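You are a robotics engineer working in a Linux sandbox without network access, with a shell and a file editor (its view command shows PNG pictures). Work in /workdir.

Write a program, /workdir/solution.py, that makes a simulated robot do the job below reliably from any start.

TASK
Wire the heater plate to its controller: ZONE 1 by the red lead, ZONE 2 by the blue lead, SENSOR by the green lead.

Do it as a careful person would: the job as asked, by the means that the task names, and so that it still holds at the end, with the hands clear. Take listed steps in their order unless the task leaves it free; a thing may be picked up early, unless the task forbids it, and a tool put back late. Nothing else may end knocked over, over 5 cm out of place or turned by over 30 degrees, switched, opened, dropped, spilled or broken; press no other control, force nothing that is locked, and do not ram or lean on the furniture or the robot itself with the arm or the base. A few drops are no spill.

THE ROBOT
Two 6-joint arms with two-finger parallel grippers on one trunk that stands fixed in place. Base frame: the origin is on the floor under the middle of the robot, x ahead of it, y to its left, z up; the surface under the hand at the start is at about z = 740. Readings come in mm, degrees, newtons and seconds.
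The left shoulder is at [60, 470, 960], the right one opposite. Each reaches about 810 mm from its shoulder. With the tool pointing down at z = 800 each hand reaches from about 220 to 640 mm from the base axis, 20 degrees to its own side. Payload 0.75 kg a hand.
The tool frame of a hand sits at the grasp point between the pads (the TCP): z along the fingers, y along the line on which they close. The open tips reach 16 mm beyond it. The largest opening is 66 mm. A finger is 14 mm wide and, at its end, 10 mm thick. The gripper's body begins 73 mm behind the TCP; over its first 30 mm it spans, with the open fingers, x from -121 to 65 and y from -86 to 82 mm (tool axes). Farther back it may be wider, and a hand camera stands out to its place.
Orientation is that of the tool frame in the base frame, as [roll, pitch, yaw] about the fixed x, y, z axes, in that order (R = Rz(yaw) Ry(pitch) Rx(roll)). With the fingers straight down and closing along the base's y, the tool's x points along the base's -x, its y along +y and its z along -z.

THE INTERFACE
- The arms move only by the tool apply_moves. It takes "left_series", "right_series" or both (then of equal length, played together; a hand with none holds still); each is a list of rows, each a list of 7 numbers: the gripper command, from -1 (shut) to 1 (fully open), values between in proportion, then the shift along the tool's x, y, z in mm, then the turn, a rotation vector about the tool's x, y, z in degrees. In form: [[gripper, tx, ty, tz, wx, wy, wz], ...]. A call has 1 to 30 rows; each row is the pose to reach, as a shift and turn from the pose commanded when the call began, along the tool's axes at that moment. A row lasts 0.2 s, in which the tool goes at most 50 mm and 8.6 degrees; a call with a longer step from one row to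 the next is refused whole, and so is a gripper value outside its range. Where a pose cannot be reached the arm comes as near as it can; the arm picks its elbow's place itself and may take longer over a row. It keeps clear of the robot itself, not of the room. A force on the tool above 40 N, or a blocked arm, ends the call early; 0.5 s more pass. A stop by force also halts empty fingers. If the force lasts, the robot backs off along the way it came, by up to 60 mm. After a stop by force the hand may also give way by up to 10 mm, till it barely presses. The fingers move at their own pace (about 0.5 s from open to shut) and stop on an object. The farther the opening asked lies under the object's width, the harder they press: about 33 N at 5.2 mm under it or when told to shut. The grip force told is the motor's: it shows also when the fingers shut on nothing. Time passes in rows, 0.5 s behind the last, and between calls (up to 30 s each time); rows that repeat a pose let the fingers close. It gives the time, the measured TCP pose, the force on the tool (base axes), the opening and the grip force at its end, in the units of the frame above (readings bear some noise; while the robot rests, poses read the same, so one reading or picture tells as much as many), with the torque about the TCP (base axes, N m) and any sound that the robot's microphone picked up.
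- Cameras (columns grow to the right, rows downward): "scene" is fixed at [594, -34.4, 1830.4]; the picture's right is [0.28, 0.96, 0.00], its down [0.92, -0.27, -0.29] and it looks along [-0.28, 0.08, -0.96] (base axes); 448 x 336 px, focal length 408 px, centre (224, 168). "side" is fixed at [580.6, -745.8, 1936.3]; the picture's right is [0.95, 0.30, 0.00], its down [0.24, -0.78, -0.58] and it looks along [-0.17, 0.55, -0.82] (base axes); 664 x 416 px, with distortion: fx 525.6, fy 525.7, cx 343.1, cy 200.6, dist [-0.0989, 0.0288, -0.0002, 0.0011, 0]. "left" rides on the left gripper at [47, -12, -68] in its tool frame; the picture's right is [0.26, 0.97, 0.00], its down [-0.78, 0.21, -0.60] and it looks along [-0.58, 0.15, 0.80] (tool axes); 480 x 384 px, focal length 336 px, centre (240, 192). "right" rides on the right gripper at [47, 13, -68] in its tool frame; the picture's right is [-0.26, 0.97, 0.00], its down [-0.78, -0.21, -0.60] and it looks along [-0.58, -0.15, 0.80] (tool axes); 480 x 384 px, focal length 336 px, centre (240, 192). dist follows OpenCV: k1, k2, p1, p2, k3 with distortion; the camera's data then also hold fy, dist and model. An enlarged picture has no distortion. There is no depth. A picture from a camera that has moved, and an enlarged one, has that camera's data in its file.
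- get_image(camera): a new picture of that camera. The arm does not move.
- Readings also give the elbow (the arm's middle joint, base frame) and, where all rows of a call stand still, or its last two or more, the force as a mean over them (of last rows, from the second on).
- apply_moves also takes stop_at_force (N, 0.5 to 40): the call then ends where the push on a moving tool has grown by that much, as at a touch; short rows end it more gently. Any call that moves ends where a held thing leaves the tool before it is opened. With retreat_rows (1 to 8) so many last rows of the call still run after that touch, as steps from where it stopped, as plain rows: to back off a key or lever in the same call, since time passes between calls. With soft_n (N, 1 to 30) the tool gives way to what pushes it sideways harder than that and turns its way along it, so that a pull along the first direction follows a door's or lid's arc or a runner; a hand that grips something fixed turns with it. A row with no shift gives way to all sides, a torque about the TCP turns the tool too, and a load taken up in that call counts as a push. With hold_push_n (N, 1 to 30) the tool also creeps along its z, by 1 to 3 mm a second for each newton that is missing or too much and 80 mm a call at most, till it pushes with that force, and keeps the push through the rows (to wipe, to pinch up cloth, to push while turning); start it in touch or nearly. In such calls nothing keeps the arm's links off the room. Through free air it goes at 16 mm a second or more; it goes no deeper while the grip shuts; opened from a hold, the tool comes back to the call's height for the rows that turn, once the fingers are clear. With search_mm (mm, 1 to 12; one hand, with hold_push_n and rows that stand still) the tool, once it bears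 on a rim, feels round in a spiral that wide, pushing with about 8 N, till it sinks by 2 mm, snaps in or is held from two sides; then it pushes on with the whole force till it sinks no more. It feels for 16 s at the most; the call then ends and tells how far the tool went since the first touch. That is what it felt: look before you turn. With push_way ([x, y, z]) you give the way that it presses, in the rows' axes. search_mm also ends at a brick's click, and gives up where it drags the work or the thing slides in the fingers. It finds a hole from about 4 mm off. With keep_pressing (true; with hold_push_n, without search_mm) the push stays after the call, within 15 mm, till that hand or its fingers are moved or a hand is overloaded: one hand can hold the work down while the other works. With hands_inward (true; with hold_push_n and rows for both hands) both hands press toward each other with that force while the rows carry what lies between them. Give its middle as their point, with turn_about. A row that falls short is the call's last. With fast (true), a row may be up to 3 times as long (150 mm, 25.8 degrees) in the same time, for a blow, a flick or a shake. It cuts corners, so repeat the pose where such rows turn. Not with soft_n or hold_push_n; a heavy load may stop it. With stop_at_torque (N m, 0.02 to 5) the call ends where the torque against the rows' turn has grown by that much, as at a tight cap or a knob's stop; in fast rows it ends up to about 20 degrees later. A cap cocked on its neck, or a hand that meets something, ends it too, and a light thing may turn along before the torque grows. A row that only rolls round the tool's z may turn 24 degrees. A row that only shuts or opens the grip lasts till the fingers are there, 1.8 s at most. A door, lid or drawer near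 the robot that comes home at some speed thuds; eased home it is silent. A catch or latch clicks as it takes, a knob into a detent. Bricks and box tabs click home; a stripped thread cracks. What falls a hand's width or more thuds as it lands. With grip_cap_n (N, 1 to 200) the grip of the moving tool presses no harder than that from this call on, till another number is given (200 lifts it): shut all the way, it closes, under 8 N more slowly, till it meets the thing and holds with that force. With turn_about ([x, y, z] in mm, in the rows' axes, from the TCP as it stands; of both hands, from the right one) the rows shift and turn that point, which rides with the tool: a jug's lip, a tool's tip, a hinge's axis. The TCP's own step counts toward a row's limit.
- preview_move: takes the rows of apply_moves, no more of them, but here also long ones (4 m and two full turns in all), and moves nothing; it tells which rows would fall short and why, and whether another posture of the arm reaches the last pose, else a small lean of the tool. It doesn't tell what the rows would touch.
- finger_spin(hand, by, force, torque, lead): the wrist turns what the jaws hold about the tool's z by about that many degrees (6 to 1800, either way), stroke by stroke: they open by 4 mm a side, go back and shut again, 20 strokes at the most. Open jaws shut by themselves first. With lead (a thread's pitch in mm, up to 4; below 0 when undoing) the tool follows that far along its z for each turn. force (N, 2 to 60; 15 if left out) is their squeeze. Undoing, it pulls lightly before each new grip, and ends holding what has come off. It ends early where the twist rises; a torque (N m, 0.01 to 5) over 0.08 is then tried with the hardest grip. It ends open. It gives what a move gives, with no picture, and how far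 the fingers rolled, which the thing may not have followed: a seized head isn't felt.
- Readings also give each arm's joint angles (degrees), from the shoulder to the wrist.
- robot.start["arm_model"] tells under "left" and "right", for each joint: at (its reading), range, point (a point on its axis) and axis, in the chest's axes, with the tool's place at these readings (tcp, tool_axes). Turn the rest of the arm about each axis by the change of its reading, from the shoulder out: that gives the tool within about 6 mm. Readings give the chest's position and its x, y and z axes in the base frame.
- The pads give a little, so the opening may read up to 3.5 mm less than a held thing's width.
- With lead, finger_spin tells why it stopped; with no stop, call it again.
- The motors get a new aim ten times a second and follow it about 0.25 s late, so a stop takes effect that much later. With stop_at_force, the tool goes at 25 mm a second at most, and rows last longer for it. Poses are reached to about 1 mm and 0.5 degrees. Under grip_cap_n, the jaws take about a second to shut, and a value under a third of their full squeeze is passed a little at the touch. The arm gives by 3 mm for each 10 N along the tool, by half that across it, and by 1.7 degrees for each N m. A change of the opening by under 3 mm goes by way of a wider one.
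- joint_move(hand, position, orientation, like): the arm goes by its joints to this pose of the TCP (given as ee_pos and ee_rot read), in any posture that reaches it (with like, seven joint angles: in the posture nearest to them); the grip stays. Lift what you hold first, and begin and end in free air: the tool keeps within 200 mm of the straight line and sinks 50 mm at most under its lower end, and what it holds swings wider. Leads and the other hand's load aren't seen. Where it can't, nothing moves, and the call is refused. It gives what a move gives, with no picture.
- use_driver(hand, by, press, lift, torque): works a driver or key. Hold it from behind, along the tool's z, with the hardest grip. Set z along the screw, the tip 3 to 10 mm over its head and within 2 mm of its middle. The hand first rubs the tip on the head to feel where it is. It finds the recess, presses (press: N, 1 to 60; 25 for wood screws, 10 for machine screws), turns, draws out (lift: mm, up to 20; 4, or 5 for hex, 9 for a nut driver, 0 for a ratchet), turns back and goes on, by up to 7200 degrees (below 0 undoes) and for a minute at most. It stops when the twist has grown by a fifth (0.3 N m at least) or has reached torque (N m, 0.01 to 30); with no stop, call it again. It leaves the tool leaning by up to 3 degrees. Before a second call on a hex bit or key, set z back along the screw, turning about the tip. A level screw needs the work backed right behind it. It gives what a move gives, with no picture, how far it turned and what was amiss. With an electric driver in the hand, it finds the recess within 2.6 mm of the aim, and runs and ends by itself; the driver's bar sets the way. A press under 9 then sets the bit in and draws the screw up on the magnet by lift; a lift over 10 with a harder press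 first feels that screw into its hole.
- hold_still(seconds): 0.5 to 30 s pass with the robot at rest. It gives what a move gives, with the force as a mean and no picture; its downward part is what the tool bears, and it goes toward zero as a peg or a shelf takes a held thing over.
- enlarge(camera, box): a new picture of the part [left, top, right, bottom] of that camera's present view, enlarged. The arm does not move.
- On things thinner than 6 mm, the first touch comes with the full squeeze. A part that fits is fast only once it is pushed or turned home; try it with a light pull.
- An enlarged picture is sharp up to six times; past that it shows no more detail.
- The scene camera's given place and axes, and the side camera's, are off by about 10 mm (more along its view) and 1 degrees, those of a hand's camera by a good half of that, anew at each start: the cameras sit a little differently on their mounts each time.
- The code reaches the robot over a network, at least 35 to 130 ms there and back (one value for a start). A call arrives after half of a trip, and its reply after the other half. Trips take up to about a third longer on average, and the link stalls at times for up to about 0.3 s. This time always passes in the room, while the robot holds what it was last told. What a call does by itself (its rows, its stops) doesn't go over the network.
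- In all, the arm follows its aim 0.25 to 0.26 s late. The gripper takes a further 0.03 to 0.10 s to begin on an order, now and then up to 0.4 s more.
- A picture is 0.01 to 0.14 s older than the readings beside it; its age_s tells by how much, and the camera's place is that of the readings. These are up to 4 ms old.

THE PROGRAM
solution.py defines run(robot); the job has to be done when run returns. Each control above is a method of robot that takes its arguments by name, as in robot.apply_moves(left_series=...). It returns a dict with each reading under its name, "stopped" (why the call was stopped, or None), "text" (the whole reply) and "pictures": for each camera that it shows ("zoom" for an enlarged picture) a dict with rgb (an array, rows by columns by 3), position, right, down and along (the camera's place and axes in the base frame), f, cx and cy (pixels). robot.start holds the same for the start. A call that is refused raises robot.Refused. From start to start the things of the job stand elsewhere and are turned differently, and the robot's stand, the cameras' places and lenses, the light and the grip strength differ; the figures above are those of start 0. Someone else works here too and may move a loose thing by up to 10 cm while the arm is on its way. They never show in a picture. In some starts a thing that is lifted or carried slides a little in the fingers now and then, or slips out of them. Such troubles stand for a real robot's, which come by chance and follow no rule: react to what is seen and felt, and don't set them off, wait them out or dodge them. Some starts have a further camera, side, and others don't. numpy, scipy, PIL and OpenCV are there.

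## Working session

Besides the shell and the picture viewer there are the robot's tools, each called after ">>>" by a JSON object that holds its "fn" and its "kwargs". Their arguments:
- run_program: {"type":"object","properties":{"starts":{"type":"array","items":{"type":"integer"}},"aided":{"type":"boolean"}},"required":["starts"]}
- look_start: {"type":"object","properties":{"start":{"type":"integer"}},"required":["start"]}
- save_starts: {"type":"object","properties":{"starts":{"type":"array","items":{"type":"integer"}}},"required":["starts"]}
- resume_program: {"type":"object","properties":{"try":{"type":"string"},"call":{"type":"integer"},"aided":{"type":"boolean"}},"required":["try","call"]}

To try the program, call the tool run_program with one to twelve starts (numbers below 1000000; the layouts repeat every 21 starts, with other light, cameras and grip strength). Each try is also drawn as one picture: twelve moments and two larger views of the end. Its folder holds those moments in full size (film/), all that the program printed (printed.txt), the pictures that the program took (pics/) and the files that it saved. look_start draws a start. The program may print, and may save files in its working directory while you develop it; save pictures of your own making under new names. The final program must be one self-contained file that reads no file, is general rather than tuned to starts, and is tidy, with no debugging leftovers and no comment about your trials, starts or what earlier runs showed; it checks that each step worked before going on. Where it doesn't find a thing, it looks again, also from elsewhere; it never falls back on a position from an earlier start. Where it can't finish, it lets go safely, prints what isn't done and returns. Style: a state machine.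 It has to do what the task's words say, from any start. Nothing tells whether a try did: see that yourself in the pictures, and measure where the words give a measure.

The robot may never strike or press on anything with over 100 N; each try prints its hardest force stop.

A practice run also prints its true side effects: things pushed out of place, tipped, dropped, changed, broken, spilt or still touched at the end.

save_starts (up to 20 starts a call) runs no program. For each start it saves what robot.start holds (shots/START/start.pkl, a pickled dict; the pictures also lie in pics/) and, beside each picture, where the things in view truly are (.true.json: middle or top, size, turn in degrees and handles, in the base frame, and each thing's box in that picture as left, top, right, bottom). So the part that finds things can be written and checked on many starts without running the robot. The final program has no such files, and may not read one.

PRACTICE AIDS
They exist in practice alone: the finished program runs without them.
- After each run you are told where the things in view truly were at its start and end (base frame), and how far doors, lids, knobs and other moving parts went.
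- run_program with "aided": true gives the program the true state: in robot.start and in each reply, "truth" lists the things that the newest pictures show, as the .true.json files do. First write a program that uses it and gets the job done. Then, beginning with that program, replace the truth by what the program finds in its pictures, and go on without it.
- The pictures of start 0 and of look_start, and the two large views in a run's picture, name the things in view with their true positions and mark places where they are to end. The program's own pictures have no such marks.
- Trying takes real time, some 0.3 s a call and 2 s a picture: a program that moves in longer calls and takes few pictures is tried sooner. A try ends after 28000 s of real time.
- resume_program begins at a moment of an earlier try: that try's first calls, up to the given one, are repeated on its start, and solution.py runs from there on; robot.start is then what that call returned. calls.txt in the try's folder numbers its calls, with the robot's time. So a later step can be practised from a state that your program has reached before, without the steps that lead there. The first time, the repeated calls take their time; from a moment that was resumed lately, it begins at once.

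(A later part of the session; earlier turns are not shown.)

```bash
cd /workdir/dev; cat plan.py
```

```text
def block(low, high):
    """Points that fill a box."""
    spans = [np.linspace(a, b, int(np.ceil((b - a) / 24)) + 1) for a, b in zip(low, high)]
    return np.array(list(itertools.product(*spans)))


# The hand behind its fingers, in the tool frame: rail, housing, its stalk, camera and wrist.
HAND_BODY = np.concatenate([
    block((-22, -86, -100), (22, 86, -73)), block((-119, -22, -130), (-72, 22, -87)),
    block((-72, -10, -128), (-30, 10, -108)), block((40, -26, -90), (65, 26, -68)),
    block((-32, -32, -200), (32, 32, -100))])
FINGER_BODY = np.concatenate([FINGER_TIP, np.add(FINGER_TIP, FINGER_WAIST) / 2, FINGER_WAIST, FINGER_ROOT])

PICK_OPENING = 34.0
HOVER_OPENING = 52.0
TIP_SETBACK = 11.5
TIP_RISE = 2.5
HOVER = Pose(p=(25, 0, -100))
CARRY_Z = TABLE_Z + 100
PICK_ROOMS = (28, 16, 6)
SPOT_ROOM = 32
SKEWS_AND_ROLLS = ((0, 0), (-16, 0), (16, 0), (0, -12), (0, 12))
TILTS = (4, 10, 16, 22, 28, 34, 40, 45)


def clearance(devices, tool, opening):
    """The hand's least distance from the table and the devices. The fingers may come nearer."""
    body = tool(HAND_BODY)
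    fingers = tool(np.concatenate([on_finger(FINGER_BODY, side, opening) for side in (-1, 1)]))
    return min(body[:, 2].min() - TABLE_Z, *(min(d.gap(body), d.gap(fingers) + 12) for d in devices))


def stand_clearance(tool):
    """The hand's distance from the robot's trunk and from the beam that bears its arms."""
    x, _, z = tool(HAND_BODY).T
    return np.minimum(x - 125, np.maximum(x - 182, z - 865)).min()


def rolled(degrees):
    return Pose(turn([degrees, 0, 0]))


class Grasp:
    """A way to take a plug by its barrel: the hand tilted along it, perhaps askew, rolled or facing its tail."""

    def __init__(self, tilt, skew=0, roll=0, backward=False):
        self.tilt, self.angles = tilt, np.array([tilt, skew, roll, 180 * backward])
        R = turn([0, 0, 180 * backward]) @ leaning(tilt)
        tips = np.array(FINGER_TIP) @ R.T
        rise = max(TIP_RISE, 1 + PICK_OPENING / 2 * abs(np.sin(np.radians(roll))))
        self.hold = Pose(R, (-TIP_SETBACK - tips[:, 0].max(), 0, rise - PLUG_RADIUS - tips[:, 2].min()))
        pivot = Pose(p=(-TIP_SETBACK - 5, 0, 0))
        self.swing = pivot @ Pose(turn([0, 0, skew])) @ pivot.inv() @ rolled(roll)
        self.awkwardness = ((tilt - 25) / 14) ** 2 + (skew / 10) ** 2 + (roll / 6) ** 2 + 14 * backward

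    def at(self, plug):
        return plug @ self.swing @ self.hold

    def settled(self, plug):
        """How a plug between the open fingers will sit once they have shut on it."""
        held = plug @ self.swing
        return Pose(held.R, held.p * [1, 0, 1])

    def unlike(self, other):
        return np.abs(self.angles - other.angles).sum() > 6


def pose_cost(arm, devices, tool, opening, longest, room=6):
    """Grows as a pose stretches the arm, straightens its wrist or brings the hand close to something."""
    stretch = arm.chain.stretch(tool)
    if stretch > longest:
        return np.inf
    gap, (bend, roll) = clearance(devices, tool, opening), arm.chain.wrist_angles(tool)
    margins = np.array([longest - stretch, stretch - 185, gap - room, bend - 9, 110 - roll, stand_clearance(tool)])
    if margins.min() < 0:
        return np.inf
    return np.sum((np.maximum([120, 40, 18, 14, 50, 25] - margins, 0) / [42, 25, 6, 7, 28, 12]) ** 2)


def pick_cost(arm, devices, grasp, plug, room):
    """The cost of a grasp whose hand stays that far from the devices on its way down."""
    tool, cost = grasp.at(plug), grasp.awkwardness
    for share, opening in ((0, PICK_OPENING), (0.45, PICK_OPENING), (1, HOVER_OPENING)):
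        if np.isfinite(cost):
            cost += pose_cost(arm, devices, tool @ Pose(p=share * HOVER.p), opening, 596, room) / 3
    return cost


def best_roll(arm, devices, hold, socket):
    """The cost of plugging in with this hold, and the roll about the socket's axis that serves best."""
    return min(((roll / 22) ** 2 + pose_cost(arm, devices, socket @ rolled(roll) @ hold, 28, 576), roll)
               for roll in range(-42, 43, 7))


def plug_in_options(arms, devices, socket):
    options = [(best_roll(arm, devices, Grasp(tilt).hold, socket)[0], arm, tilt) for arm in arms for tilt in TILTS[2:]]
    return [option for option in options if np.isfinite(option[0])]


def cheapest(choices, possible=lambda *choice: True):
    """Of tuples that begin with a cost, the rest of the cheapest possible one."""
    for cost, *choice in sorted(choices, key=lambda c: c[0]):
        if np.isfinite(cost) and possible(*choice):
            return choice
    return None


def pick_choices(arms_and_grasps, devices, plug, failed, room):
    """Those of them that can take the plug and aren't like one that failed, with their costs."""
    choices = [(pick_cost(arm, devices, grasp, plug, room), arm, grasp) for arm, grasp in arms_and_grasps
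               if all(arm is not other_arm or grasp.unlike(other) for other_arm, other in failed)]
    return sorted((choice for choice in choices if np.isfinite(choice[0])), key=lambda choice: choice[0])


def plan_direct(options, devices, plug, failed, room):
    """The arm and grasp that take the plug straight to its socket, or None."""
    choices = []
    for onward, arm, tilt in options:
        grasps = [(arm, Grasp(tilt, *how)) for how in SKEWS_AND_ROLLS]
        choices += [(onward + cost, arm, grasp) for cost, _, grasp in pick_choices(grasps, devices, plug, failed, room)]
    return cheapest(choices, lambda arm, grasp: arm.reaches(grasp.at(plug)))


def plan_relay(arms, options, devices, plug, failed, room, spots):
    """An arm, a grasp and one of the spots, from which the plug can then go straight to its socket."""
    grasps = [Grasp(tilt, *how, backward) for tilt, how, backward in itertools.product(TILTS, SKEWS_AND_ROLLS, (False, True))]
    picks = pick_choices(itertools.product(arms, grasps), devices, plug, failed, room)
    picks = list(itertools.islice((pick for pick in picks if pick[1].reaches(pick[2].at(plug))), 10))
    ways_on = [(cost, arm, Grasp(tilt)) for cost, arm, tilt in options]
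    choices = []
    for spot_cost, spot in spots() if picks and options else []:
        onward = min(cost + pick_cost(arm, devices, grasp, spot, SPOT_ROOM) for cost, arm, grasp in ways_on)
        if np.isfinite(onward):
            choices += [(spot_cost + (cost + onward + lay_cost(arm, devices, spot @ grasp.hold)) / 2, arm, grasp, spot)
                        for cost, arm, grasp in picks]
        if len(choices) > 500:
            break
    return cheapest(choices, lambda arm, grasp, spot: arm.reaches(spot @ grasp.hold))


def lay_cost(arm, devices, tool):
    return pose_cost(arm, devices, tool, PICK_OPENING, 590, SPOT_ROOM)


def spot_for(arm, devices, held, spots):
    """That one of the spots on which this hand lays its plug best."""
    return min(spots, key=lambda s: s[0] + min(lay_cost(arm, devices, s[1] @ held.inv()), 1000))[1]


def route(arm, devices, goal):
    """Poses that lead to the goal over the leads and round the devices."""
    start, halfway = arm.tool, arm.halfway(goal)
    wanted = min(25, *(clearance(devices, pose, arm.opening) - 2 for pose in (start, goal)))
    routes = []
    for rise, back in ((0, 0), (0, 50), (0, 100), (60, 0), (60, 80), (0, 150), (130, 0), (130, 100)):
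        height = max(start.p[2], goal.p[2], CARRY_Z) + rise
        middle = halfway.moved((-back, 0, 0))
        poses = [Pose(pose.R, (*pose.p[:2], height)) for pose in (start, middle, goal)] + [goal]
        passed = [pose for a, b in zip([start] + poses, poses) for pose in steps(a, b, 20, 10)]
        gap = min(min(clearance(devices, pose, arm.opening) - wanted, 598 - arm.chain.stretch(pose),
                      stand_clearance(pose) + 10, arm.chain.wrist_angles(pose)[0] - 7) for pose in passed)
        if gap >= 0:
            return poses
        routes.append((-gap, poses))
    return cheapest(routes)[0]


def viewpoint(arm, devices, place, heading, lean, ahead, away):
    """A pose, about so turned and tilted, from which the hand's camera sees the place.

    The place lies about that far away, and by the angle ahead off the direction of the fingers.
    """
    sight = turn(ahead * np.array([-0.26 * arm.side, -0.97, 0])) @ UP
    choices = []
    for swing, tilt, farther in itertools.product(range(-60, 61, 15), (-10, 0, 10), (-40, 0, 40, 80)):
        R = turn([0, 0, heading + swing]) @ leaning(lean + tilt)
        tool = Pose(R, place - R @ (arm.mount.p + max(away + farther, 230) * sight))
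        cost = (swing / 20) ** 2 + (tilt / 12) ** 2 + abs(farther) / 50
        choices.append((cost + 0.3 * pose_cost(arm, devices, tool, FULL_OPENING, 590, 20), tool))
    choice = cheapest(choices, arm.reaches)
    return choice and choice[0]
```

```bash
cd /workdir/dev; cat geo.py hand.py plug.py
```

```text
import collections
import contextlib
import copy
import functools
import itertools

import cv2
import numpy as np
from scipy.ndimage import gaussian_filter1d, map_coordinates
from scipy.spatial.distance import cdist
from scipy.spatial.transform import Rotation

TABLE_Z = 740.0
UP = np.array([0.0, 0.0, 1.0])


def unit(v):
    return v / np.maximum(np.linalg.norm(v, axis=-1, keepdims=True), 1e-9)


def turn(rotvec):
    return Rotation.from_rotvec(rotvec, degrees=True).as_matrix()


def turn_of(matrix):
    return Rotation.from_matrix(matrix).as_rotvec(degrees=True)


class Pose:
    """A rigid transform: rotation R and place p."""

    def __init__(self, R=None, p=(0, 0, 0)):
        self.R = np.eye(3) if R is None else np.array(R, float)
        self.p = np.array(p, float)

    def __matmul__(self, other):
        return Pose(self.R @ other.R, self(other.p))

    def __call__(self, points):
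        return np.asarray(points, float) @ self.R.T + self.p

    def inv(self):
        return Pose(self.R.T, -self.R.T @ self.p)

    def moved(self, shift=(0, 0, 0), rotvec=(0, 0, 0)):
        """Shifted, and turned about its own origin, in the outer frame's axes."""
        return Pose(turn(rotvec) @ self.R, self.p + shift)

    def way_to(self, other):
        """The shift and turn with which moved gives the other pose."""
        return np.r_[other.p - self.p, turn_of(other.R @ self.R.T)]

    @property
    def yaw(self):
        return np.degrees(np.arctan2(self.R[1, 0], self.R[0, 0]))


def level(place, yaw):
    return Pose(turn([0, 0, yaw]), place)


def between(a, b, share):
    return a.moved(*np.split(a.way_to(b) * share, 2))


def steps(a, b, mm, degrees):
    """Poses from a to b, no farther apart than that."""
    shift, rotvec = np.split(a.way_to(b), 2)
    count = int(np.ceil(max(np.linalg.norm(shift) / mm, np.linalg.norm(rotvec) / degrees, 1)))
    return [between(a, b, (k + 1) / count) for k in range(count)]


def distance(a, b):
    return np.linalg.norm(a.p - b.p)


def angle_between(a, b):
    """Degrees between the x axes of two poses."""
    return np.degrees(np.arccos(np.clip(a.R[:, 0] @ b.R[:, 0], -1, 1)))


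def unrolled(pose, up):
    """The pose turned about its x until its z is nearest to up."""
    left = unit(np.cross(up, pose.R[:, 0]))
    return Pose(np.c_[pose.R[:, 0], left, np.cross(pose.R[:, 0], left)], pose.p)


class View:
    """A picture together with the pose of its camera."""

    def __init__(self, picture, pose):
        self.picture = picture
        self.rgb = picture["rgb"].astype(np.float32)
        self.grey = self.rgb.mean(2)
        self.f = picture["f"]
        self.centre = np.array([picture["cx"], picture["cy"]]) - 0.5
        self.pose = pose
        self.hidden = np.zeros(self.grey.shape, bool)

    def project(self, points):
        q = (np.asarray(points, float) - self.pose.p) @ self.pose.R
        return q[..., :2] / np.maximum(q[..., 2:], 1.0) * self.f + self.centre

    def depth(self, points):
        return (np.asarray(points, float) - self.pose.p) @ self.pose.R[:, 2]

    def ray(self, pixels):
        q = (np.asarray(pixels, float) - self.centre) / self.f
        return np.concatenate([q, np.ones_like(q[..., :1])], -1) @ self.pose.R.T

    def on_level(self, pixels, z):
        ray = self.ray(pixels)
        return self.pose.p + ray * (z - self.pose.p[2]) / np.minimum(ray[..., 2:], -1e-3)

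    def sees(self, pixels, hidden=None):
        rows, cols = self.grey.shape
        x, y = np.moveaxis(np.round(pixels).astype(int), -1, 0)
        inside = (x >= 1) & (x < cols - 1) & (y >= 1) & (y < rows - 1)
        hidden = self.hidden if hidden is None else hidden
        return inside & ~hidden[y.clip(0, rows - 1), x.clip(0, cols - 1)]


def sample(image, pixels):
    return map_coordinates(image, [pixels[..., 1], pixels[..., 0]], order=1, mode="nearest")


def edge_offsets(image, pixels, normals, reach, polarity):
    """How far along each normal the best edge lies, and its step in value.

    A polarity of 1 asks for a rise along the normal, -1 for a fall, 0 for either.
    """
    steps = np.arange(-reach - 2, reach + 2.01, 0.5)
    profile = sample(image, pixels[:, None] + steps[:, None] * normals[:, None])
    slope = gaussian_filter1d(profile, 1.6, axis=1, order=1, mode="nearest") * 6
    polarity = np.broadcast_to(polarity, len(pixels))[:, None]
    slope = np.where(polarity == 0, np.abs(slope), slope * polarity)
    peak = (slope[:, 1:-1] >= slope[:, :-2]) & (slope[:, 1:-1] > slope[:, 2:])
    liked = slope[:, 1:-1] * peak * np.exp(-0.5 * (steps[1:-1] / (reach + 1)) ** 2)
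    liked[:, :3] = liked[:, -3:] = 0
    best = liked.argmax(1) + 1
    rows = np.arange(len(pixels))
    a, b, c = slope[rows, best - 1], slope[rows, best], slope[rows, best + 1]
    fine = np.clip(0.5 * (a - c) / np.minimum(a - 2 * b + c, -1e-6), -0.5, 0.5)
    return steps[best] + 0.5 * fine, np.where(liked.max(1) > 0, b, 0)


def variances(*spread):
    return np.diag(np.square(np.array(spread, float)))


def fit_pose(pose, match, prior, covariance, reaches, noise=1.0):
    """Moves a model until its outline lies on the edges found by match(pose, reach).

    match yields (view, model points, image normals, edge pixels). The prior's covariance is
    in mm along and degrees about the outer axes; noise is an edge's error in pixels. Returns
    the pose, its covariance and the number of edge points that agree with it.
    """
    weight = np.linalg.inv(covariance)
    info, agreeing = weight, 0
    for reach in reaches:
        matches = [m for m in match(pose, reach) if len(m[1])]
        for scale in (reach, 0.5 * reach, max(0.25 * reach, 0.6), max(0.15 * reach, 0.5)):
            off = pose.way_to(prior)
            info, pull, agreeing = weight.copy(), weight @ off, 0
            for view, points, normals, found in matches:
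                world = pose(points)
                pixels = view.project(world)
                miss = ((found - pixels) * normals).sum(1)
                along = np.c_[view.f * normals, -((pixels - view.centre) * normals).sum(1)]
                push = (along / view.depth(world)[:, None]) @ view.pose.R.T
                jacobian = np.c_[push, np.radians(np.cross(world - pose.p, push))]
                trust = 1.0 / (1 + (miss / scale) ** 2) ** 2 / max(scale, noise) ** 2
                info += jacobian.T @ (jacobian * trust[:, None])
                pull += jacobian.T @ (miss * trust)
                agreeing += int((np.abs(miss) < 1.0).sum())
            step = np.linalg.solve(info, pull)
            pose = pose.moved(step[:3], step[3:])
    return pose, np.linalg.inv(info), agreeing


def line_points(a, b, count):
    a, b = np.array(a, float), np.array(b, float)
    share = (np.arange(count)[:, None] + 0.5) / count
    return a + (b - a) * share, np.tile(unit(b - a), (count, 1))


def image_normals(view, world, tangents, outward):
    """Pixels of outline points, and unit normals there on the side of outward."""
    pixels = view.project(world)
    along = unit(view.project(world + 0.1 * tangents) - pixels)
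    normals = np.c_[-along[:, 1], along[:, 0]]
    side = ((view.project(world + 0.1 * outward) - pixels) * normals).sum(1)
    return pixels, normals * np.where(side < 0, -1, 1)[:, None]


def fill_hull(mask, pixels):
    hull = cv2.convexHull(np.round(np.clip(pixels, -4000, 4000)).astype(np.int32))
    cv2.fillConvexPoly(mask, hull, 1)


def grown(mask, by):
    disc = cv2.getStructuringElement(cv2.MORPH_ELLIPSE, (2 * by + 1, 2 * by + 1))
    return cv2.dilate(mask.astype(np.uint8), disc) > 0


# A finger in the tool frame, with its pad at y = 0 and its back toward +y.
FINGER_EDGES = (
    ((7.2, 2.4, 16), (13.5, 14.8, -14), (1, 0.5, 0), 16),
    ((7.2, 0, 16), (-2.4, 0, 16), (0, -1, 1), 8),
    ((-2.4, 0, 16), (-12.65, 2.7, -14), (-1, -1, 0), 16),
)
FINGER_TIP = ((7.2, 0, 16), (7.2, 2.4, 16), (-2.4, 0, 16), (-2.4, 2.4, 16))
FINGER_WAIST = ((17.7, 23.1, -34), (17.7, 4.0, -34), (-19.5, 4.0, -34), (-19.5, 23.1, -34))
FINGER_ROOT = tuple((x, y, z) for x, z in ((23.5, -44), (23.5, -58), (-26, -44), (-26, -58)) for y in (5, 27))


def on_finger(points, side, opening):
    return (np.asarray(points, float) + [0, opening / 2, 0]) * [1, side, 1]


def finger_mask(view, tool, opening, margin=4):
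    mask = np.zeros(view.grey.shape, np.uint8)
    for side, part in itertools.product((-1, 1), (FINGER_TIP, FINGER_ROOT)):
        fill_hull(mask, view.project(tool(on_finger(FINGER_WAIST + part, side, opening))))
    return grown(mask, margin)


def calibrate_mount(pictures, mount, opening):
    """The camera's pose in the tool frame, from the outline of the open fingers."""
    parts = []
    for side in (-1, 1):
        for a, b, outward, count in FINGER_EDGES:
            points, tangents = line_points(on_finger(a, side, opening), on_finger(b, side, opening), count)
            parts.append((points, tangents, np.tile(np.multiply(outward, [1, side, 1]), (count, 1))))
    points, tangents, outward = (np.concatenate(x) for x in zip(*parts))
    view = View(pictures[0], Pose(mount.R))
    brightest = np.max([p["rgb"].mean(2) for p in pictures], 0).astype(np.float32)
    nominal = Pose(p=-mount.p)

    blurred = cv2.GaussianBlur(np.log(brightest + 20), (0, 0), 2)
    _, normals = image_normals(view, nominal(points), tangents, outward)
    span = np.arange(-14, 14.1, 1.0)
    shifts = np.array(list(itertools.product(span, span, span[::2])))
    pixels = view.project(nominal(points) + shifts[:, None])
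    step = sample(blurred, pixels + 4 * normals) - sample(blurred, pixels - 4 * normals)
    guess = nominal.moved(shifts[np.minimum(step, 0.8).sum(1).argmax()])

    def match(pose, reach):
        pixels, normals = image_normals(view, pose(points), tangents, outward)
        offsets, strength = edge_offsets(brightest, pixels, normals, reach, 1)
        good = view.sees(pixels) & (strength > 8)
        yield view, points[good], normals[good], (pixels + offsets[:, None] * normals)[good]

    pose, _, agreeing = fit_pose(guess, match, nominal, variances(10, 10, 10, 0.5, 0.5, 0.5), (8, 5, 3, 2))
    return pose.inv() @ view.pose, agreeing / len(points)


# A plug's frame lies in the front of its barrel, with x toward the pin. Outlines are (x, radius).
PLUG_RADIUS = 9.5
PIN_LENGTH = 12.0
LYING_Z = TABLE_Z + PLUG_RADIUS
BARREL = ((0, 8.8), (-0.8, 9.5), (-28, 9.5), (-32, 7.0))
BOOT = ((-32, 4.9), (-44, 3.9))
PIN = ((0, 5.0), (PIN_LENGTH, 5.0))
MIDDLE = np.array([-16.0, 0, 0])
BOOT_END = np.array([BOOT[1][0], 0, 0])
TINTS = {"red": (1, -1.35, 0), "blue": (0, -0.9, 1), "green": (-0.6, 1, -0.45)}


def rings(outline, count=48):
    angle = np.linspace(0, 2 * np.pi, count, endpoint=False)
    return np.concatenate([np.c_[np.full(count, x), r * np.cos(angle), r * np.sin(angle)] for x, r in outline])


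def tint(view, colour):
    """How much of a lead's colour each pixel has."""
    return np.maximum(view.rgb @ np.array(TINTS[colour], np.float32), 0)


def colour_mask(view, colour):
    return tint(view, colour) > 0.24 * view.rgb.max(2) + 4


def lead_mask(view, but=None):
    """Where leads and their plugs are in the picture, but for those of one colour."""
    return grown(np.any([colour_mask(view, colour) for colour in TINTS if colour != but], 0), 2)


def silhouette(view, pose, outline, count):
    """Model points spread evenly round a turned body's outline, and their image normals."""
    points = rings(outline)
    pixels = view.project(pose(points))
    order = cv2.convexHull(pixels.astype(np.float32), returnPoints=False)[:, 0]
    order = np.r_[order, order[0]]
    points, pixels = points[order], pixels[order]
    way = np.r_[0, np.cumsum(np.linalg.norm(np.diff(pixels, axis=0), axis=1))]
    at = (np.arange(count) + 0.5) / count * way[-1]
    piece = np.searchsorted(way, at) - 1
    share = ((at - way[piece]) / (way[piece + 1] - way[piece]))[:, None]
    along = unit(pixels[piece + 1] - pixels[piece])
    normals = np.c_[along[:, 1], -along[:, 0]]
    normals *= np.sign(((pixels[piece] - pixels.mean(0)) * normals).sum(1))[:, None]
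    return points[piece] + (points[piece + 1] - points[piece]) * share, normals


def boot_seam(view, pose, count):
    """The arc where the dark boot meets the barrel, as seen from behind, with normals toward the boot."""
    eye = pose.inv()(view.pose.p)
    angle = np.arctan2(eye[2], eye[1]) + np.radians(np.linspace(-85, 85, count))
    radial = np.c_[0 * angle, np.cos(angle), np.sin(angle)]
    points = np.array([BOOT[0][0], 0, 0]) + BOOT[0][1] * radial
    tangents = np.cross([1, 0, 0], radial)
    return points, image_normals(view, pose(points), tangents @ pose.R.T, -radial @ pose.R.T)[1]


def fit_plug(view, colour, guess, covariance, reaches):
    """A plug's pose from its barrel's outline, with the share of that outline that agrees."""
    image, mask = tint(view, colour), colour_mask(view, colour).astype(np.float32)
    others, counts = lead_mask(view, colour), []

    def edges(pose, points, normals, reach, hidden):
        pixels = view.project(pose(points))
        offsets, strength = edge_offsets(image, pixels, normals, reach, -1)
        found = pixels + offsets[:, None] * normals
        good = view.sees(found, hidden | others) & (strength > 4)
        good &= (sample(mask, found - 2.5 * normals) > 0.5) & (sample(mask, found + 3.5 * normals) < 0.5)
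        counts.append(len(points) - 0.6 * (view.sees(pixels) & ~view.sees(pixels, others)).sum())
        return view, points[good], normals[good], found[good]

    def match(pose, reach):
        counts.clear()
        behind = pose.inv()(view.pose.p)[0] - BOOT[0][0]
        covered = np.zeros(image.shape, np.uint8)
        fill_hull(covered, view.project(pose(rings(BOOT if behind < 16 else PIN, 16))))
        yield edges(pose, *silhouette(view, pose, BARREL, 100), reach, view.hidden | grown(covered, 2))
        if behind < -0.5 * view.depth(pose.p) and view.depth(pose.p) < 0.6 * view.f:
            yield edges(pose, *boot_seam(view, pose, 24), reach, view.hidden)

    pose, _, agreeing = fit_pose(guess, match, guess, covariance, reaches)
    return pose, agreeing / sum(counts)


def track_plug(view, colour, guess, covariance):
    """The pose of a plug that is within some millimetres of the guess, or None."""
    reaches = np.maximum(np.array([6, 4, 2, 1, 0]) * view.f / view.depth(guess.p), 2)
    pose, quality = fit_plug(view, colour, guess, covariance, reaches)
    return pose if quality > 0.3 else None


def find_plugs(view, colour, way=(0, 0, 0)):
    """The poses of the plugs of one colour that lie in full view; in doubt, they point along way."""
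    mask = colour_mask(view, colour)
    mask |= lead_mask(view, colour) & ~grown(~grown(mask, 9), 9)
    gap = cv2.distanceTransform(np.pad(mask, 1).astype(np.uint8), cv2.DIST_L2, 5)[1:-1, 1:-1]
    grid = np.stack(np.meshgrid(np.arange(mask.shape[1]), np.arange(mask.shape[0])), -1)
    ground = view.on_level(grid, LYING_Z)
    scale = view.f / view.depth(ground)
    thick = np.where((gap > 2.5) & (scale > 0.4), gap / scale, 0)
    colourful = mask.astype(np.float32)
    found = []
    for _ in range(5):
        row, col = np.unravel_index(thick.argmax(), thick.shape)
        if thick[row, col] < 5.0:
            break
        middle, size = ground[row, col], scale[row, col]
        thick[np.linalg.norm(grid - [col, row], axis=-1) < 24 * size] = 0
        if view.hidden[row, col]:
            continue
        guess = best_plug_guess(view, colourful, middle, way)
        pose = track_plug(view, colour, guess, variances(60, 60, 0.05 * view.depth(middle), 4, 4, 30))
        if pose and view.sees(view.project(pose([(8, 0, 0), (-40, 0, 0)]))).all():
            found.append(pose)
    return found


def best_plug_guess(view, colourful, middle, way):
    """The level pose near a coloured blob that best explains barrel, boot and lead."""
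    barrel = np.array([(x, y, 0) for x in (-3, -9, -16, -23, -28) for y in (-6, 0, 6)], float)
    beside = np.array([(x, y, 0) for x in (-5, -14, -24) for y in (-15, 15)] + [(8, 0, 0), (16, 0, 0)], float)
    boot = np.array([(x, 0, 0) for x in (-38, -40.5, -43)], float)
    lead = np.array([(x, 0, -0.5) for x in (-50, -54)], float)
    poses = [level(middle, yaw) @ Pose(p=(16 + shift, 0, 0))
             for yaw in range(0, 360, 8) for shift in (-8, -4, 0, 4, 8)]

    def at(points):
        return view.project(np.array([pose(points) for pose in poses]))

    around = np.median(sample(view.grey, at(beside)))
    dark = np.clip(2 - 3 * view.rgb.max(2) / (around + 1), 0, 1) * ~view.hidden
    score = (2 * sample(colourful, at(barrel)).mean(1) - sample(colourful, at(beside)).mean(1)
             + sample(dark, at(boot)).mean(1) + 0.4 * sample(colourful, at(lead)).mean(1))
    return poses[np.argmax(score + [0.3 * pose.R[:, 0] @ way for pose in poses])]


def crossing_lead(view, plug, colour):
    """The colour of a lead that is where the fingers would take the plug, and its side of the plug; or None."""
    zone = np.zeros(view.grey.shape, np.uint8)
    fill_hull(zone, view.project(plug(np.r_[rings(BARREL, 12), list(itertools.product((-22, -6), (-17, 17), [-6]))])))
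    found = {other: np.argwhere(colour_mask(view, other) & (zone > 0) & ~view.hidden) for other in TINTS if other != colour}
    other = max(found, key=lambda other: len(found[other]))
    if len(found[other]) < 0.05 * zone.sum():
        return None
    place = view.on_level(found[other].mean(0)[::-1], plug.p[2] + 15)
    return other, np.sign(plug.inv()(place)[1])
```

```bash
cd /workdir/dev; cat kin.py arm.py world.py dbg.py; cat build.sh ed.py
```

```text
class Chain:
    """An arm's kinematics, from the robot's own model of it."""

    def __init__(self, model, chest):
        self.used = [i for i, axis in enumerate(model["axis"]) if np.linalg.norm(axis) > 0.5]
        self.rest = np.array(model["at"])[self.used]
        self.limits = np.array(model["range"])[self.used]
        self.points = chest(np.array(model["point"])[self.used])
        self.axes = unit(np.array(model["axis"])[self.used]) @ chest.R.T
        axes = Rotation.from_matrix(np.array(model["tool_axes"]).T).as_matrix()
        self.tool = chest @ Pose(axes, model["tcp"])
        self.shoulder = self.points[1]
        self.wrist = self.tool.inv()(self.points[4])
        self.upper_arm, self.forearm = np.linalg.norm(np.diff(self.points[[1, 2, 4]], axis=0), axis=1)

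    def stretch(self, tool):
        """How far the wrist is from the shoulder."""
        return np.linalg.norm(tool(self.wrist) - self.shoulder)

    def wrist_angles(self, tool):
        """By how many degrees the wrist is bent, and the forearm rolled, with the elbow up."""
        along, stretch = unit(tool(self.wrist) - self.shoulder), self.stretch(tool)
        under = unit(along * along[2] - UP)
        dip = np.arccos(np.clip((stretch ** 2 + self.forearm ** 2 - self.upper_arm ** 2) / (2 * stretch * self.forearm), -1, 1))
        a, b, aside = np.array([along, under, np.cross(along, under)]) @ tool.R[:, 2]
        ahead, inward = a * np.cos(dip) + b * np.sin(dip), b * np.cos(dip) - a * np.sin(dip)
        return np.degrees([np.arccos(np.clip(ahead, -1, 1)), np.arctan2(abs(aside), inward)])

    def forward(self, joints):
        """The tool's pose, and its motion (mm, degrees) for each degree of each joint."""
        carried, points, axes = Pose(), [], []
        for point, axis, angle in zip(self.points, self.axes, joints - self.rest):
            points.append(carried(point))
            axes.append(carried.R @ axis)
            R = turn(axis * angle)
            carried = carried @ Pose(R, point - R @ point)
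        tool = carried @ self.tool
        return tool, np.r_[np.radians(np.cross(axes, tool.p - np.array(points))).T, np.array(axes).T]

    def inverse(self, target, joints):
        """Joint angles near the given ones that reach the target, and by how much they miss it."""
        scale = np.array([1, 1, 1, 4, 4, 4.0])
        for _ in range(25):
            tool, jacobian = self.forward(joints)
            miss = tool.way_to(target) * scale
            if np.linalg.norm(miss) < 0.02:
                break
            jacobian = jacobian * scale[:, None]
            step = np.linalg.solve(jacobian.T @ jacobian + 0.02 * np.eye(6), jacobian.T @ miss)
            joints = np.clip(joints + step * min(1, 20 / np.abs(step).max()), *self.limits.T)
        return joints, np.linalg.norm(miss)


# Degrees by which each joint trails its command before its friction lets it follow, and more for each m of reach.
PLAY = np.array([0.18, 0.56, 0.2, 0.16, 0.27, 0.16])
PLAY_BY_REACH = np.array([0, 1.28, 0.55, 0, 0, 0])
# Degrees from which each joint comes up to a goal that it is to go on from.
RUN_UP = np.array([0.2, 0.7, 0.55, 0.25, 0.3, 0.25])
# Degrees by which each joint gives for each N m.
GIVE = np.array([0.33, 0.22, 0.14, 0.8, 0.33, 0.5])
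FULL_OPENING = 66.0
POINTING_DOWN = np.diag([-1.0, 1.0, -1.0])


class Stopped(Exception):
    """A move ended before its goal."""


def leaning(tilt):
    """Fingers down, their tips swung forward by tilt."""
    return turn([0, -tilt, 0]) @ POINTING_DOWN


def picture_pose(picture):
    axes = np.array([picture["right"], picture["down"], picture["along"]]).T
    return Pose(Rotation.from_matrix(axes).as_matrix(), picture["position"])


class Link:
    """The robot, its latest readings and what it has heard."""

    def __init__(self, robot):
        self.robot, self.reading, self.heard = robot, robot.start, ""

    def play(self, hand, rows):
        self.reading = self.robot.apply_moves(**{hand + "_series": rows})
        self.heard += str(self.reading.get("heard") or "")
        return self.reading["stopped"]


class Arm:
    """One arm with its camera. Poses are the tool's true ones, as far as they are known."""

    def __init__(self, link, name):
        start = link.reading
        self.link, self.name = link, name
        self.side = 1 if name == "left" else -1
        self.chain = Chain(start["arm_model"][name], Pose(np.array(start["chest axes"]).T, start["chest position"]))
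        self.error = Pose()
        self.commanded = self.last_look = self.read
        self.lead = np.zeros(6)
        self.grip = 1.0
        self.open_pictures = [start["pictures"][name]]
        self.mount = self.read.inv() @ picture_pose(self.open_pictures[0])

    @property
    def joints(self):
        return np.array(self.link.reading[self.name + "_joint angles"])[self.chain.used]

    @property
    def read(self):
        return self.chain.forward(self.joints)[0]

    @property
    def tool(self):
        read = self.read
        return Pose(read.R @ self.error.R, read.p + self.error.p)

    @property
    def opening(self):
        return self.link.reading[self.name + "_grip_width"]

    def nudge(self, shift, rotvec):
        self.error = self.error.moved(shift, self.read.R.T @ rotvec)

    def as_read(self, tool):
        return Pose(tool.R @ self.error.R.T, tool.p - self.error.p)

    def reaches(self, tool):
        joints, miss = self.chain.inverse(self.as_read(tool), self.chain.rest)
        return miss < 1 and np.abs(joints[:, None] - self.chain.limits).min() > 4

    def halfway(self, goal):
        """The pose halfway to the goal, turned the way round that doesn't wind the wrist up."""
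        middle, joints = between(self.tool, goal, 0.5), self.chain.inverse(self.as_read(goal), self.chain.rest)[0]
        if abs(joints[-1] - self.joints[-1]) < 120:
            return middle
        return Pose(self.chain.forward((self.joints + joints) / 2)[0].R, middle.p)

    def send(self, rows):
        stopped = self.link.play(self.name, rows)
        if stopped:
            self.commanded, self.lead = self.read, np.zeros(6)
            raise Stopped(stopped)

    def command(self, aims):
        """Commands these sets of joint angles, one after the other."""
        poses = [self.commanded]
        for aim in aims:
            poses += steps(poses[-1], self.chain.forward(aim)[0], 45, 8)
        for first in range(1, len(poses), 30):
            part = poses[first:first + 30]
            rows = [self.commanded.inv() @ pose for pose in part]
            rows = [[float(x) for x in (self.grip, *row.p, *turn_of(row.R))] for row in rows]
            self.send(rows)
            self.commanded = part[-1]

    def move(self, *goals, pace=30.0, way=None):
        """Goes through the goals in straight lines, leading each joint by its play.

        With way, the last goal is reached so that the arm is ready to go on in that direction.
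        """
        joints, last, aims = self.joints, self.read, []
        self.commanded = self.chain.forward(joints + self.lead)[0]
        for goal in map(self.as_read, goals):
            for pose in steps(last, goal, pace, 6):
                ahead = self.chain.inverse(pose, joints)[0]
                play = PLAY + PLAY_BY_REACH * np.linalg.norm((pose.p - self.chain.shoulder)[:2]) / 1000
                self.lead = play * np.sign(np.where(np.abs(ahead - joints) > 0.03, ahead - joints, self.lead))
                joints = ahead
                aims.append(joints + self.lead)
            last = goal
        if way is not None:
            self.lead = play * np.sign(np.linalg.solve(self.chain.forward(joints)[1], np.r_[way, 0, 0, 0]))
            behind = -self.lead - np.sign(self.lead) * RUN_UP
            aims[-1:] = [joints + behind + (self.lead - behind) * share for share in (0, 0, 0, 0.45, 0.75, 0.9, 1)]
        self.command(aims)

    def press(self, goal, force):
        """Goes on to a near goal, and bears on what it meets there with that force."""
        joints = self.chain.inverse(self.as_read(goal), self.joints)[0]
        torques = np.degrees(self.chain.forward(joints)[1][:3].T @ force) / 1000
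        self.command([joints + self.lead + GIVE * torques])

    def relax(self):
        self.lead = np.zeros(6)
        self.command([self.joints])

    def set_opening(self, width):
        grip = float(np.clip(2 * width / FULL_OPENING - 1, -1, 1))
        if grip != self.grip:
            self.grip = grip
            self.send([[grip, 0, 0, 0, 0, 0, 0]])

    def calibrate(self):
        mount, quality = calibrate_mount(self.open_pictures, self.mount, self.opening)
        if quality > 0.5:
            self.mount = mount

    def picture(self):
        return self.link.robot.get_image(camera=self.name)["pictures"][self.name]

    def view_of(self, picture):
        view = View(picture, self.tool @ self.mount)
        view.hidden = finger_mask(view, self.tool, self.opening)
        return view

    def look(self):
        return self.view_of(self.picture())


class Device:
    """A box with three labelled sockets in its front."""

    def __init__(self, name, model, size):
        self.name, self.model = name, model
        depth, width, height = size
        self.box = np.array([(0, -width / 2, TABLE_Z - SOCKET_Z), (depth, width / 2, TABLE_Z + height - SOCKET_Z)])
        self.pose = None
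        self.sockets = {}
        self.seated = set()

    def nudge(self, shift, rotvec):
        if self.pose is not None:
            self.pose = self.pose.moved(shift, rotvec)

    def socket(self, colour):
        return self.pose @ Pose(p=self.sockets[colour])

    def gap(self, points):
        """The least distance of the points from the box and the plugs in it; negative inside."""
        if self.pose is None:
            return np.inf
        points = self.pose.inv()(points)
        outside = np.maximum(self.box[0] - points, points - self.box[1])
        gaps = [np.linalg.norm(np.maximum(outside, 0), axis=1) + np.minimum(outside.max(1), 0)]
        for colour in self.seated:
            offset = points - self.sockets[colour]
            offset[:, 0] -= offset[:, 0].clip(-50, 0)
            gaps.append(np.linalg.norm(offset, axis=1) - PLUG_RADIUS)
        return np.min(gaps)


class Belief:
    """A Kalman filter over the poses of the devices and the errors in the hands' readings."""

    def __init__(self, arms, devices):
        self.rows = {member: slice(6 * k, 6 * k + 6) for k, member in enumerate(arms + devices)}
        self.covariance = np.kron(np.eye(len(self.rows)), variances(5, 5, 5, 3, 3, 3))

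    def place(self, device, seen):
        """Starts afresh with a device that stands on the table about where it was seen."""
        device.pose = level((*seen.p[:2], SOCKET_Z), seen.yaw)
        rows = self.rows[device]
        self.covariance[rows] = self.covariance[:, rows] = 0
        self.covariance[rows, rows] = variances(25, 25, 0.5, 0.2, 0.2, 10)

    def observe(self, arm, device, view, seen=None):
        """Corrects hand and device by a picture of the face; False if the face isn't where expected."""
        shift, rotvec = map(np.linalg.norm, np.split(arm.last_look.way_to(arm.read), 2))
        drift = [min(0.6 + 0.025 * shift + 0.06 * rotvec, 5)] * 3 + [min(0.15 + 0.005 * shift + 0.025 * rotvec, 2.5)] * 3
        self.covariance[self.rows[arm], self.rows[arm]] += variances(*drift)
        arm.last_look = arm.read

        effect = np.zeros((6, len(self.covariance)))
        effect[:, self.rows[device]] = np.eye(6)
        effect[:, self.rows[arm]] = -np.eye(6)
        effect[:, self.rows[arm]][:3, 3:] = np.radians(np.cross(np.eye(3), device.pose.p - arm.tool.p))
        before = effect @ self.covariance @ effect.T
        if seen is None:
            pose, after, agreeing, in_view = track_face(view, device.model, device.pose, before)
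        else:
            pose, after, agreeing, in_view = fit_face(view, device.model, seen, device.pose, before, (3, 2, 2), 2.5)
        if agreeing < max(16, 0.55 * in_view):
            return False

        gain = self.covariance @ effect.T @ np.linalg.inv(before)
        change = gain @ device.pose.way_to(pose)
        self.covariance -= gain @ (before - after) @ gain.T
        for member, rows in self.rows.items():
            member.nudge(*np.split(change[rows], 2))
        view.pose = arm.tool @ arm.mount
        return True


LEADS = {"red": "ZONE 1", "blue": "ZONE 2", "green": "SENSOR"}
LEAD_LENGTH = 530.0
BOW_MARGIN = 55.0


def lead_line(a, b):
    """How a lead runs between plugs with these poses, seen from above."""
    t = np.linspace(0, 1, 30)[:, None]
    weights = np.hstack([(1 - t) ** 3, 3 * (1 - t) ** 2 * t, 3 * (1 - t) * t ** 2, t ** 3])
    for bulge in range(60, 400, 20):
        guides = [BOOT_END, BOOT_END - (bulge, 0, 0)]
        line = weights @ np.r_[a(guides), b(guides[::-1])][:, :2]
        if np.linalg.norm(np.diff(line, axis=0), axis=1).sum() > LEAD_LENGTH:
            break
    return line


def nearness(places, others, scale):
    return sum(np.exp(-(cdist(places, other).min() / scale) ** 2) for other in others)


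class Leads:
    """Where the loose plugs were last seen, and from that how the leads lie."""

    def __init__(self, devices):
        self.devices = devices
        self.loose = {colour: [] for colour in LEADS}

    def seated(self, colour):
        return [device.socket(colour) for device in self.devices if colour in device.seated]

    def all_known(self):
        return all(len(self.loose[colour] + self.seated(colour)) == 2 for colour in LEADS)

    def remember(self, colour, plug):
        self.forget(colour, plug)
        farthest_first = sorted(self.loose[colour], key=lambda other: -distance(other, plug))
        self.loose[colour] = ([plug] + farthest_first)[:2 - len(self.seated(colour))]

    def forget(self, colour, plug):
        self.loose[colour] = [other for other in self.loose[colour] if distance(other, plug) > 130]

    def bow_gap(self, colour, plug):
        """How far a plug lies outside the bow that this lead makes once it is wired."""
        a, b = (device.socket(colour) for device in self.devices)
        outline = np.r_[[a.p[:2]], lead_line(a, b), [b.p[:2]]].astype(np.float32)
        return -cv2.pointPolygonTest(outline, plug(MIDDLE)[:2].tolist(), True)

    def under_bow(self, colour):
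        """The plugs of later leads that this one would cover, with their colours."""
        later = list(LEADS)[list(LEADS).index(colour) + 1:]
        return [(other, plug) for other in later for plug in self.loose[other] if self.bow_gap(colour, plug) < BOW_MARGIN]

    def spots(self, colour, plug):
        """The best places to lay this plug, with their costs: near by, in the open, its lead on no other plug."""
        earlier = list(LEADS)[:list(LEADS).index(colour)]
        ends = {other: self.loose[other] + self.seated(other) for other in LEADS}
        far_ends = [end for end in ends.pop(colour) if distance(end, plug) > 130][-1:]
        lines = [lead_line(*pair) for pair in ends.values() if len(pair) == 2]
        plugs = [[end(MIDDLE)[:2]] for other in ends for end in self.loose[other]]

        def cost(spot):
            place = [spot(MIDDLE)[:2]]
            total = distance(spot, plug) / 100 + angle_between(spot, plug) / 30
            total += 14 * nearness(place, plugs, 60) + 5 * nearness(place, lines, 35)
            total += sum(20 * np.exp(-device.gap([spot.p]) / 40) for device in self.devices)
            for gap in (max(self.bow_gap(other, spot), -20) for other in earlier):
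                total += 30 * np.exp(-gap / 35) + 6 * (gap < BOW_MARGIN + 10)
            for end in far_ends:
                span, old_span = (np.linalg.norm(pose(BOOT_END) - end(BOOT_END)) for pose in (spot, plug))
                total += 12 * nearness(lead_line(spot, end), plugs, 45)
                if self.seated(colour):
                    total += max(span - LEAD_LENGTH + 80, 0) / 3
                else:
                    total += max(span - old_span - 10, 0) / 12 + max(old_span - span, 0) / 50
            return total

        grid = itertools.product(range(290, 471, 30), range(-390, 481, 30), (-55, -28, 0, 28, 55))
        spots = [level((x, y, LYING_Z), yaw) for x, y, yaw in grid]
        return sorted(((cost(spot), spot) for spot in spots if 50 < distance(spot, plug) < 330), key=lambda s: s[0])


# ---- debugging (not part of the final program)
import pickle, functools, traceback, time
np.set_printoptions(precision=1, suppress=True, linewidth=250)
LOG = []; OUT = open('log.txt', 'w'); CUR = {}
def say(*a): print(*a, file=OUT); OUT.flush()
def hook(owner, name):
    def deco(f):
        old = owner[name] if isinstance(owner, dict) else getattr(owner, name)
        new = functools.wraps(old)(lambda *a, **k: f(old, *a, **k))
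        if isinstance(owner, dict): owner[name] = new
        else: setattr(owner, name, new)
    return deco
def P(p): return None if p is None else (p.R.copy(), p.p.copy())
def truth(name, near):
    c = sorted([t for t in CUR.get('truth') or [] if t['name'] == name], key=lambda t: np.linalg.norm(np.array(t['centre']) - near))
    return 'T%s y%d t%d' % (np.array(c[0]['centre']), c[0]['yaw'] + 90, c[0]['tilt'] - 90) if c else ''
def desc(p): return '%s y%.1f t%.1f' % (p((-16, 0, 0)), p.yaw, np.degrees(np.arcsin(p.R[2, 0])))
for n in [n for n in vars(Wiring) if n in 'calibrate read_faces locate survey choose search plan hover descend grip set_down carry align push release verify recover inspect finish clear'.split()]:
    @hook(Wiring, n)
    def _(old, w, n=n):
        CUR['w'] = w; CUR['state'] = n; j = w.job
        say('%s %.0fs call %d' % (n.upper(), w.link.reading['time_s'], CUR.get('calls', 0)), *((j.colour, j.device.name, 'ASIDE' * j.aside) if j and n in ('plan', 'search', 'recover') else ()),
            *((j.arm.name, j.grasp.angles, j.spot and (j.spot.p[:2], round(j.spot.yaw))) if n == 'hover' else ()), *((j.crossing,) if n == 'descend' and j.crossing else ()), *((j.roll, 'D%.0f' % j.arm.chain.stretch(j.arm.tool), j.arm.joints) if n == 'align' else ()))
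        CUR.setdefault('states', collections.Counter())[n] += 1
        if CUR.get('pic', 0) > 300 and n != 'finish': say('CAP'); print('CAP'); return w.finish
        try: return old(w)
        except Exception as e: say('  !!', type(e).__name__, str(e)[:200]); raise
@hook(Link, 'play')
def _(old, link, hand, rows, **k):
    CUR['calls'] = CUR.get('calls', 0) + 1
    r = old(link, hand, rows, **k); R = link.reading; CUR['truth'] = R.get('truth')
    if len(rows) == 1 and CUR['state'] == 'grip' and not any(rows[0][1:]): say('  width', R[hand + '_grip_width'])
    if R.get('heard') or r: say('  heard', R.get('heard'), (r or '')[:90])
    return r
@hook(Arm, 'command')
def _(old, arm, aims, **k):
    q0 = arm.joints
    try: return old(arm, aims, **k)
    finally:
        R = arm.link.reading; w = CUR['w']
        LOG.append(('move', arm.name, dict(state=CUR['state'], q0=q0, aims=np.array(aims), q=arm.joints, F=R[arm.name + '_wrist_force'], t=R['time_s'], stopped=R['stopped'], ee=R[arm.name + '_ee_pos'])))
        if CUR['state'] == 'push': say('   off', w.job.offset(), 'F', np.array(R[arm.name + '_wrist_force']) @ w.job.socket.R, arm.opening, truth(w.job.colour + ' plug', w.job.socket.p))
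@hook(Arm, 'picture')
def _(old, arm):
    CUR['calls'] = CUR.get('calls', 0) + 1
    reply = arm.link.robot.get_image(camera=arm.name); p = reply['pictures'][arm.name]; CUR['truth'] = reply.get('truth'); w = CUR['w']; j = w.job
    CUR['pic'] = CUR.get('pic', -1) + 1
    LOG.append(('pic', arm.name, dict(n=CUR['pic'], state=CUR['state'], picture=p, truth=CUR['truth'], tool=P(arm.tool), read=P(arm.read), mount=P(arm.mount), opening=arm.opening, q=arm.joints,
        faces=[P(d.pose) for d in w.devices], colour=j and j.colour, plug=j and P(j.plug), held=j and P(j.held), device=j and w.devices.index(j.device))))
    return p
@hook(Wiring, 'see_plug')
def _(old, w, *a):
    r = old(w, *a); j = w.job
    say('  #%d plug' % CUR['pic'], r, desc(j.plug), 'miss', j.plug.R.T @ (j.arm.tool.p - j.grasp.at(j.plug).p), truth(j.colour + ' plug', j.plug.p)); return r
@hook(globals(), 'fit_plug')
def _(old, *a, **k):
    r = old(*a, **k); CUR['q'] = r[1]; return r
@hook(Wiring, 'see_held')
def _(old, w, *a):
    r = old(w, *a); j = w.job; d = j.grasp.hold @ j.held
    say('  #%d held' % CUR['pic'], r, j.arm.opening, d.p, turn_of(d.R), 'q%.2f' % CUR['q'], truth(j.colour + ' plug', j.arm.tool.p)); return r
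@hook(globals(), 'track_plug')
def _(old, *a):
    r = old(*a); CUR['tp'] = r; return r
@hook(Wiring, 'see_socket')
def _(old, w, view, device, colour):
    r = old(w, view, device, colour); say('  #%d socket' % CUR['pic'], colour, colour in device.seated, CUR['tp'] and device.socket(colour).inv()(CUR['tp'].p), 'q%.2f' % CUR['q'], truth(colour + ' plug', device.socket(colour).p)); return r
@hook(globals(), 'fit_face')
def _(old, *a, **k):
    r = old(*a, **k); CUR['face'] = r[2:]; return r
@hook(Belief, 'observe')
def _(old, b, arm, device, *a):
    r = old(b, arm, device, *a); j = CUR['w'].job
    say('  #%d face' % CUR['pic'], r, '%d/%d' % CUR['face'], device.pose.p, '%.1f' % device.pose.yaw, 'err', arm.error.p, turn_of(arm.error.R), *(('off', j.offset()) if CUR['state'] == 'align' else ())); return r
@hook(globals(), 'calibrate_mount')
def _(old, *a):
    r = old(*a); say('  mount', r[0].p, turn_of(r[0].R @ a[1].R.T), round(r[1], 2)); return r
@hook(Wiring, 'note_plugs')
def _(old, w, *a):
    r = old(w, *a); say('  #%d loose' % CUR['pic'], {c[0]: [(int(p.p[0]), int(p.p[1]), int(p.yaw)) for p in v] for c, v in r.items() if v}); return r
@hook(globals(), 'run')
def _(old, robot):
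    try: old(robot)
    except Exception: say(traceback.format_exc()); raise
    finally:
        pickle.dump(LOG, open('log.pkl', 'wb')); s = CUR['states']
        print('pics', CUR['pic'], {k: s[k] for k in ('search', 'hover', 'grip', 'set_down', 'push', 'recover', 'clear', 'inspect') if s[k]})
cd /workdir/dev; cat geo.py hand.py plug.py face.py kin.py arm.py world.py plan.py main.py "$@" > ../solution.py; python3 -c "import ast;ast.parse(open('../solution.py').read())"
def sub(f,a,b):
    f='/workdir/dev/'+f; s=open(f).read(); assert s.count(a)==1,(f,a,s.count(a)); open(f,'w').write(s.replace(a,b))
def between(f,a,b,new):
    f='/workdir/dev/'+f; s=open(f).read(); i=s.index(a); j=s.index(b,i) if b else len(s); open(f,'w').write(s[:i]+new+s[j:])
```

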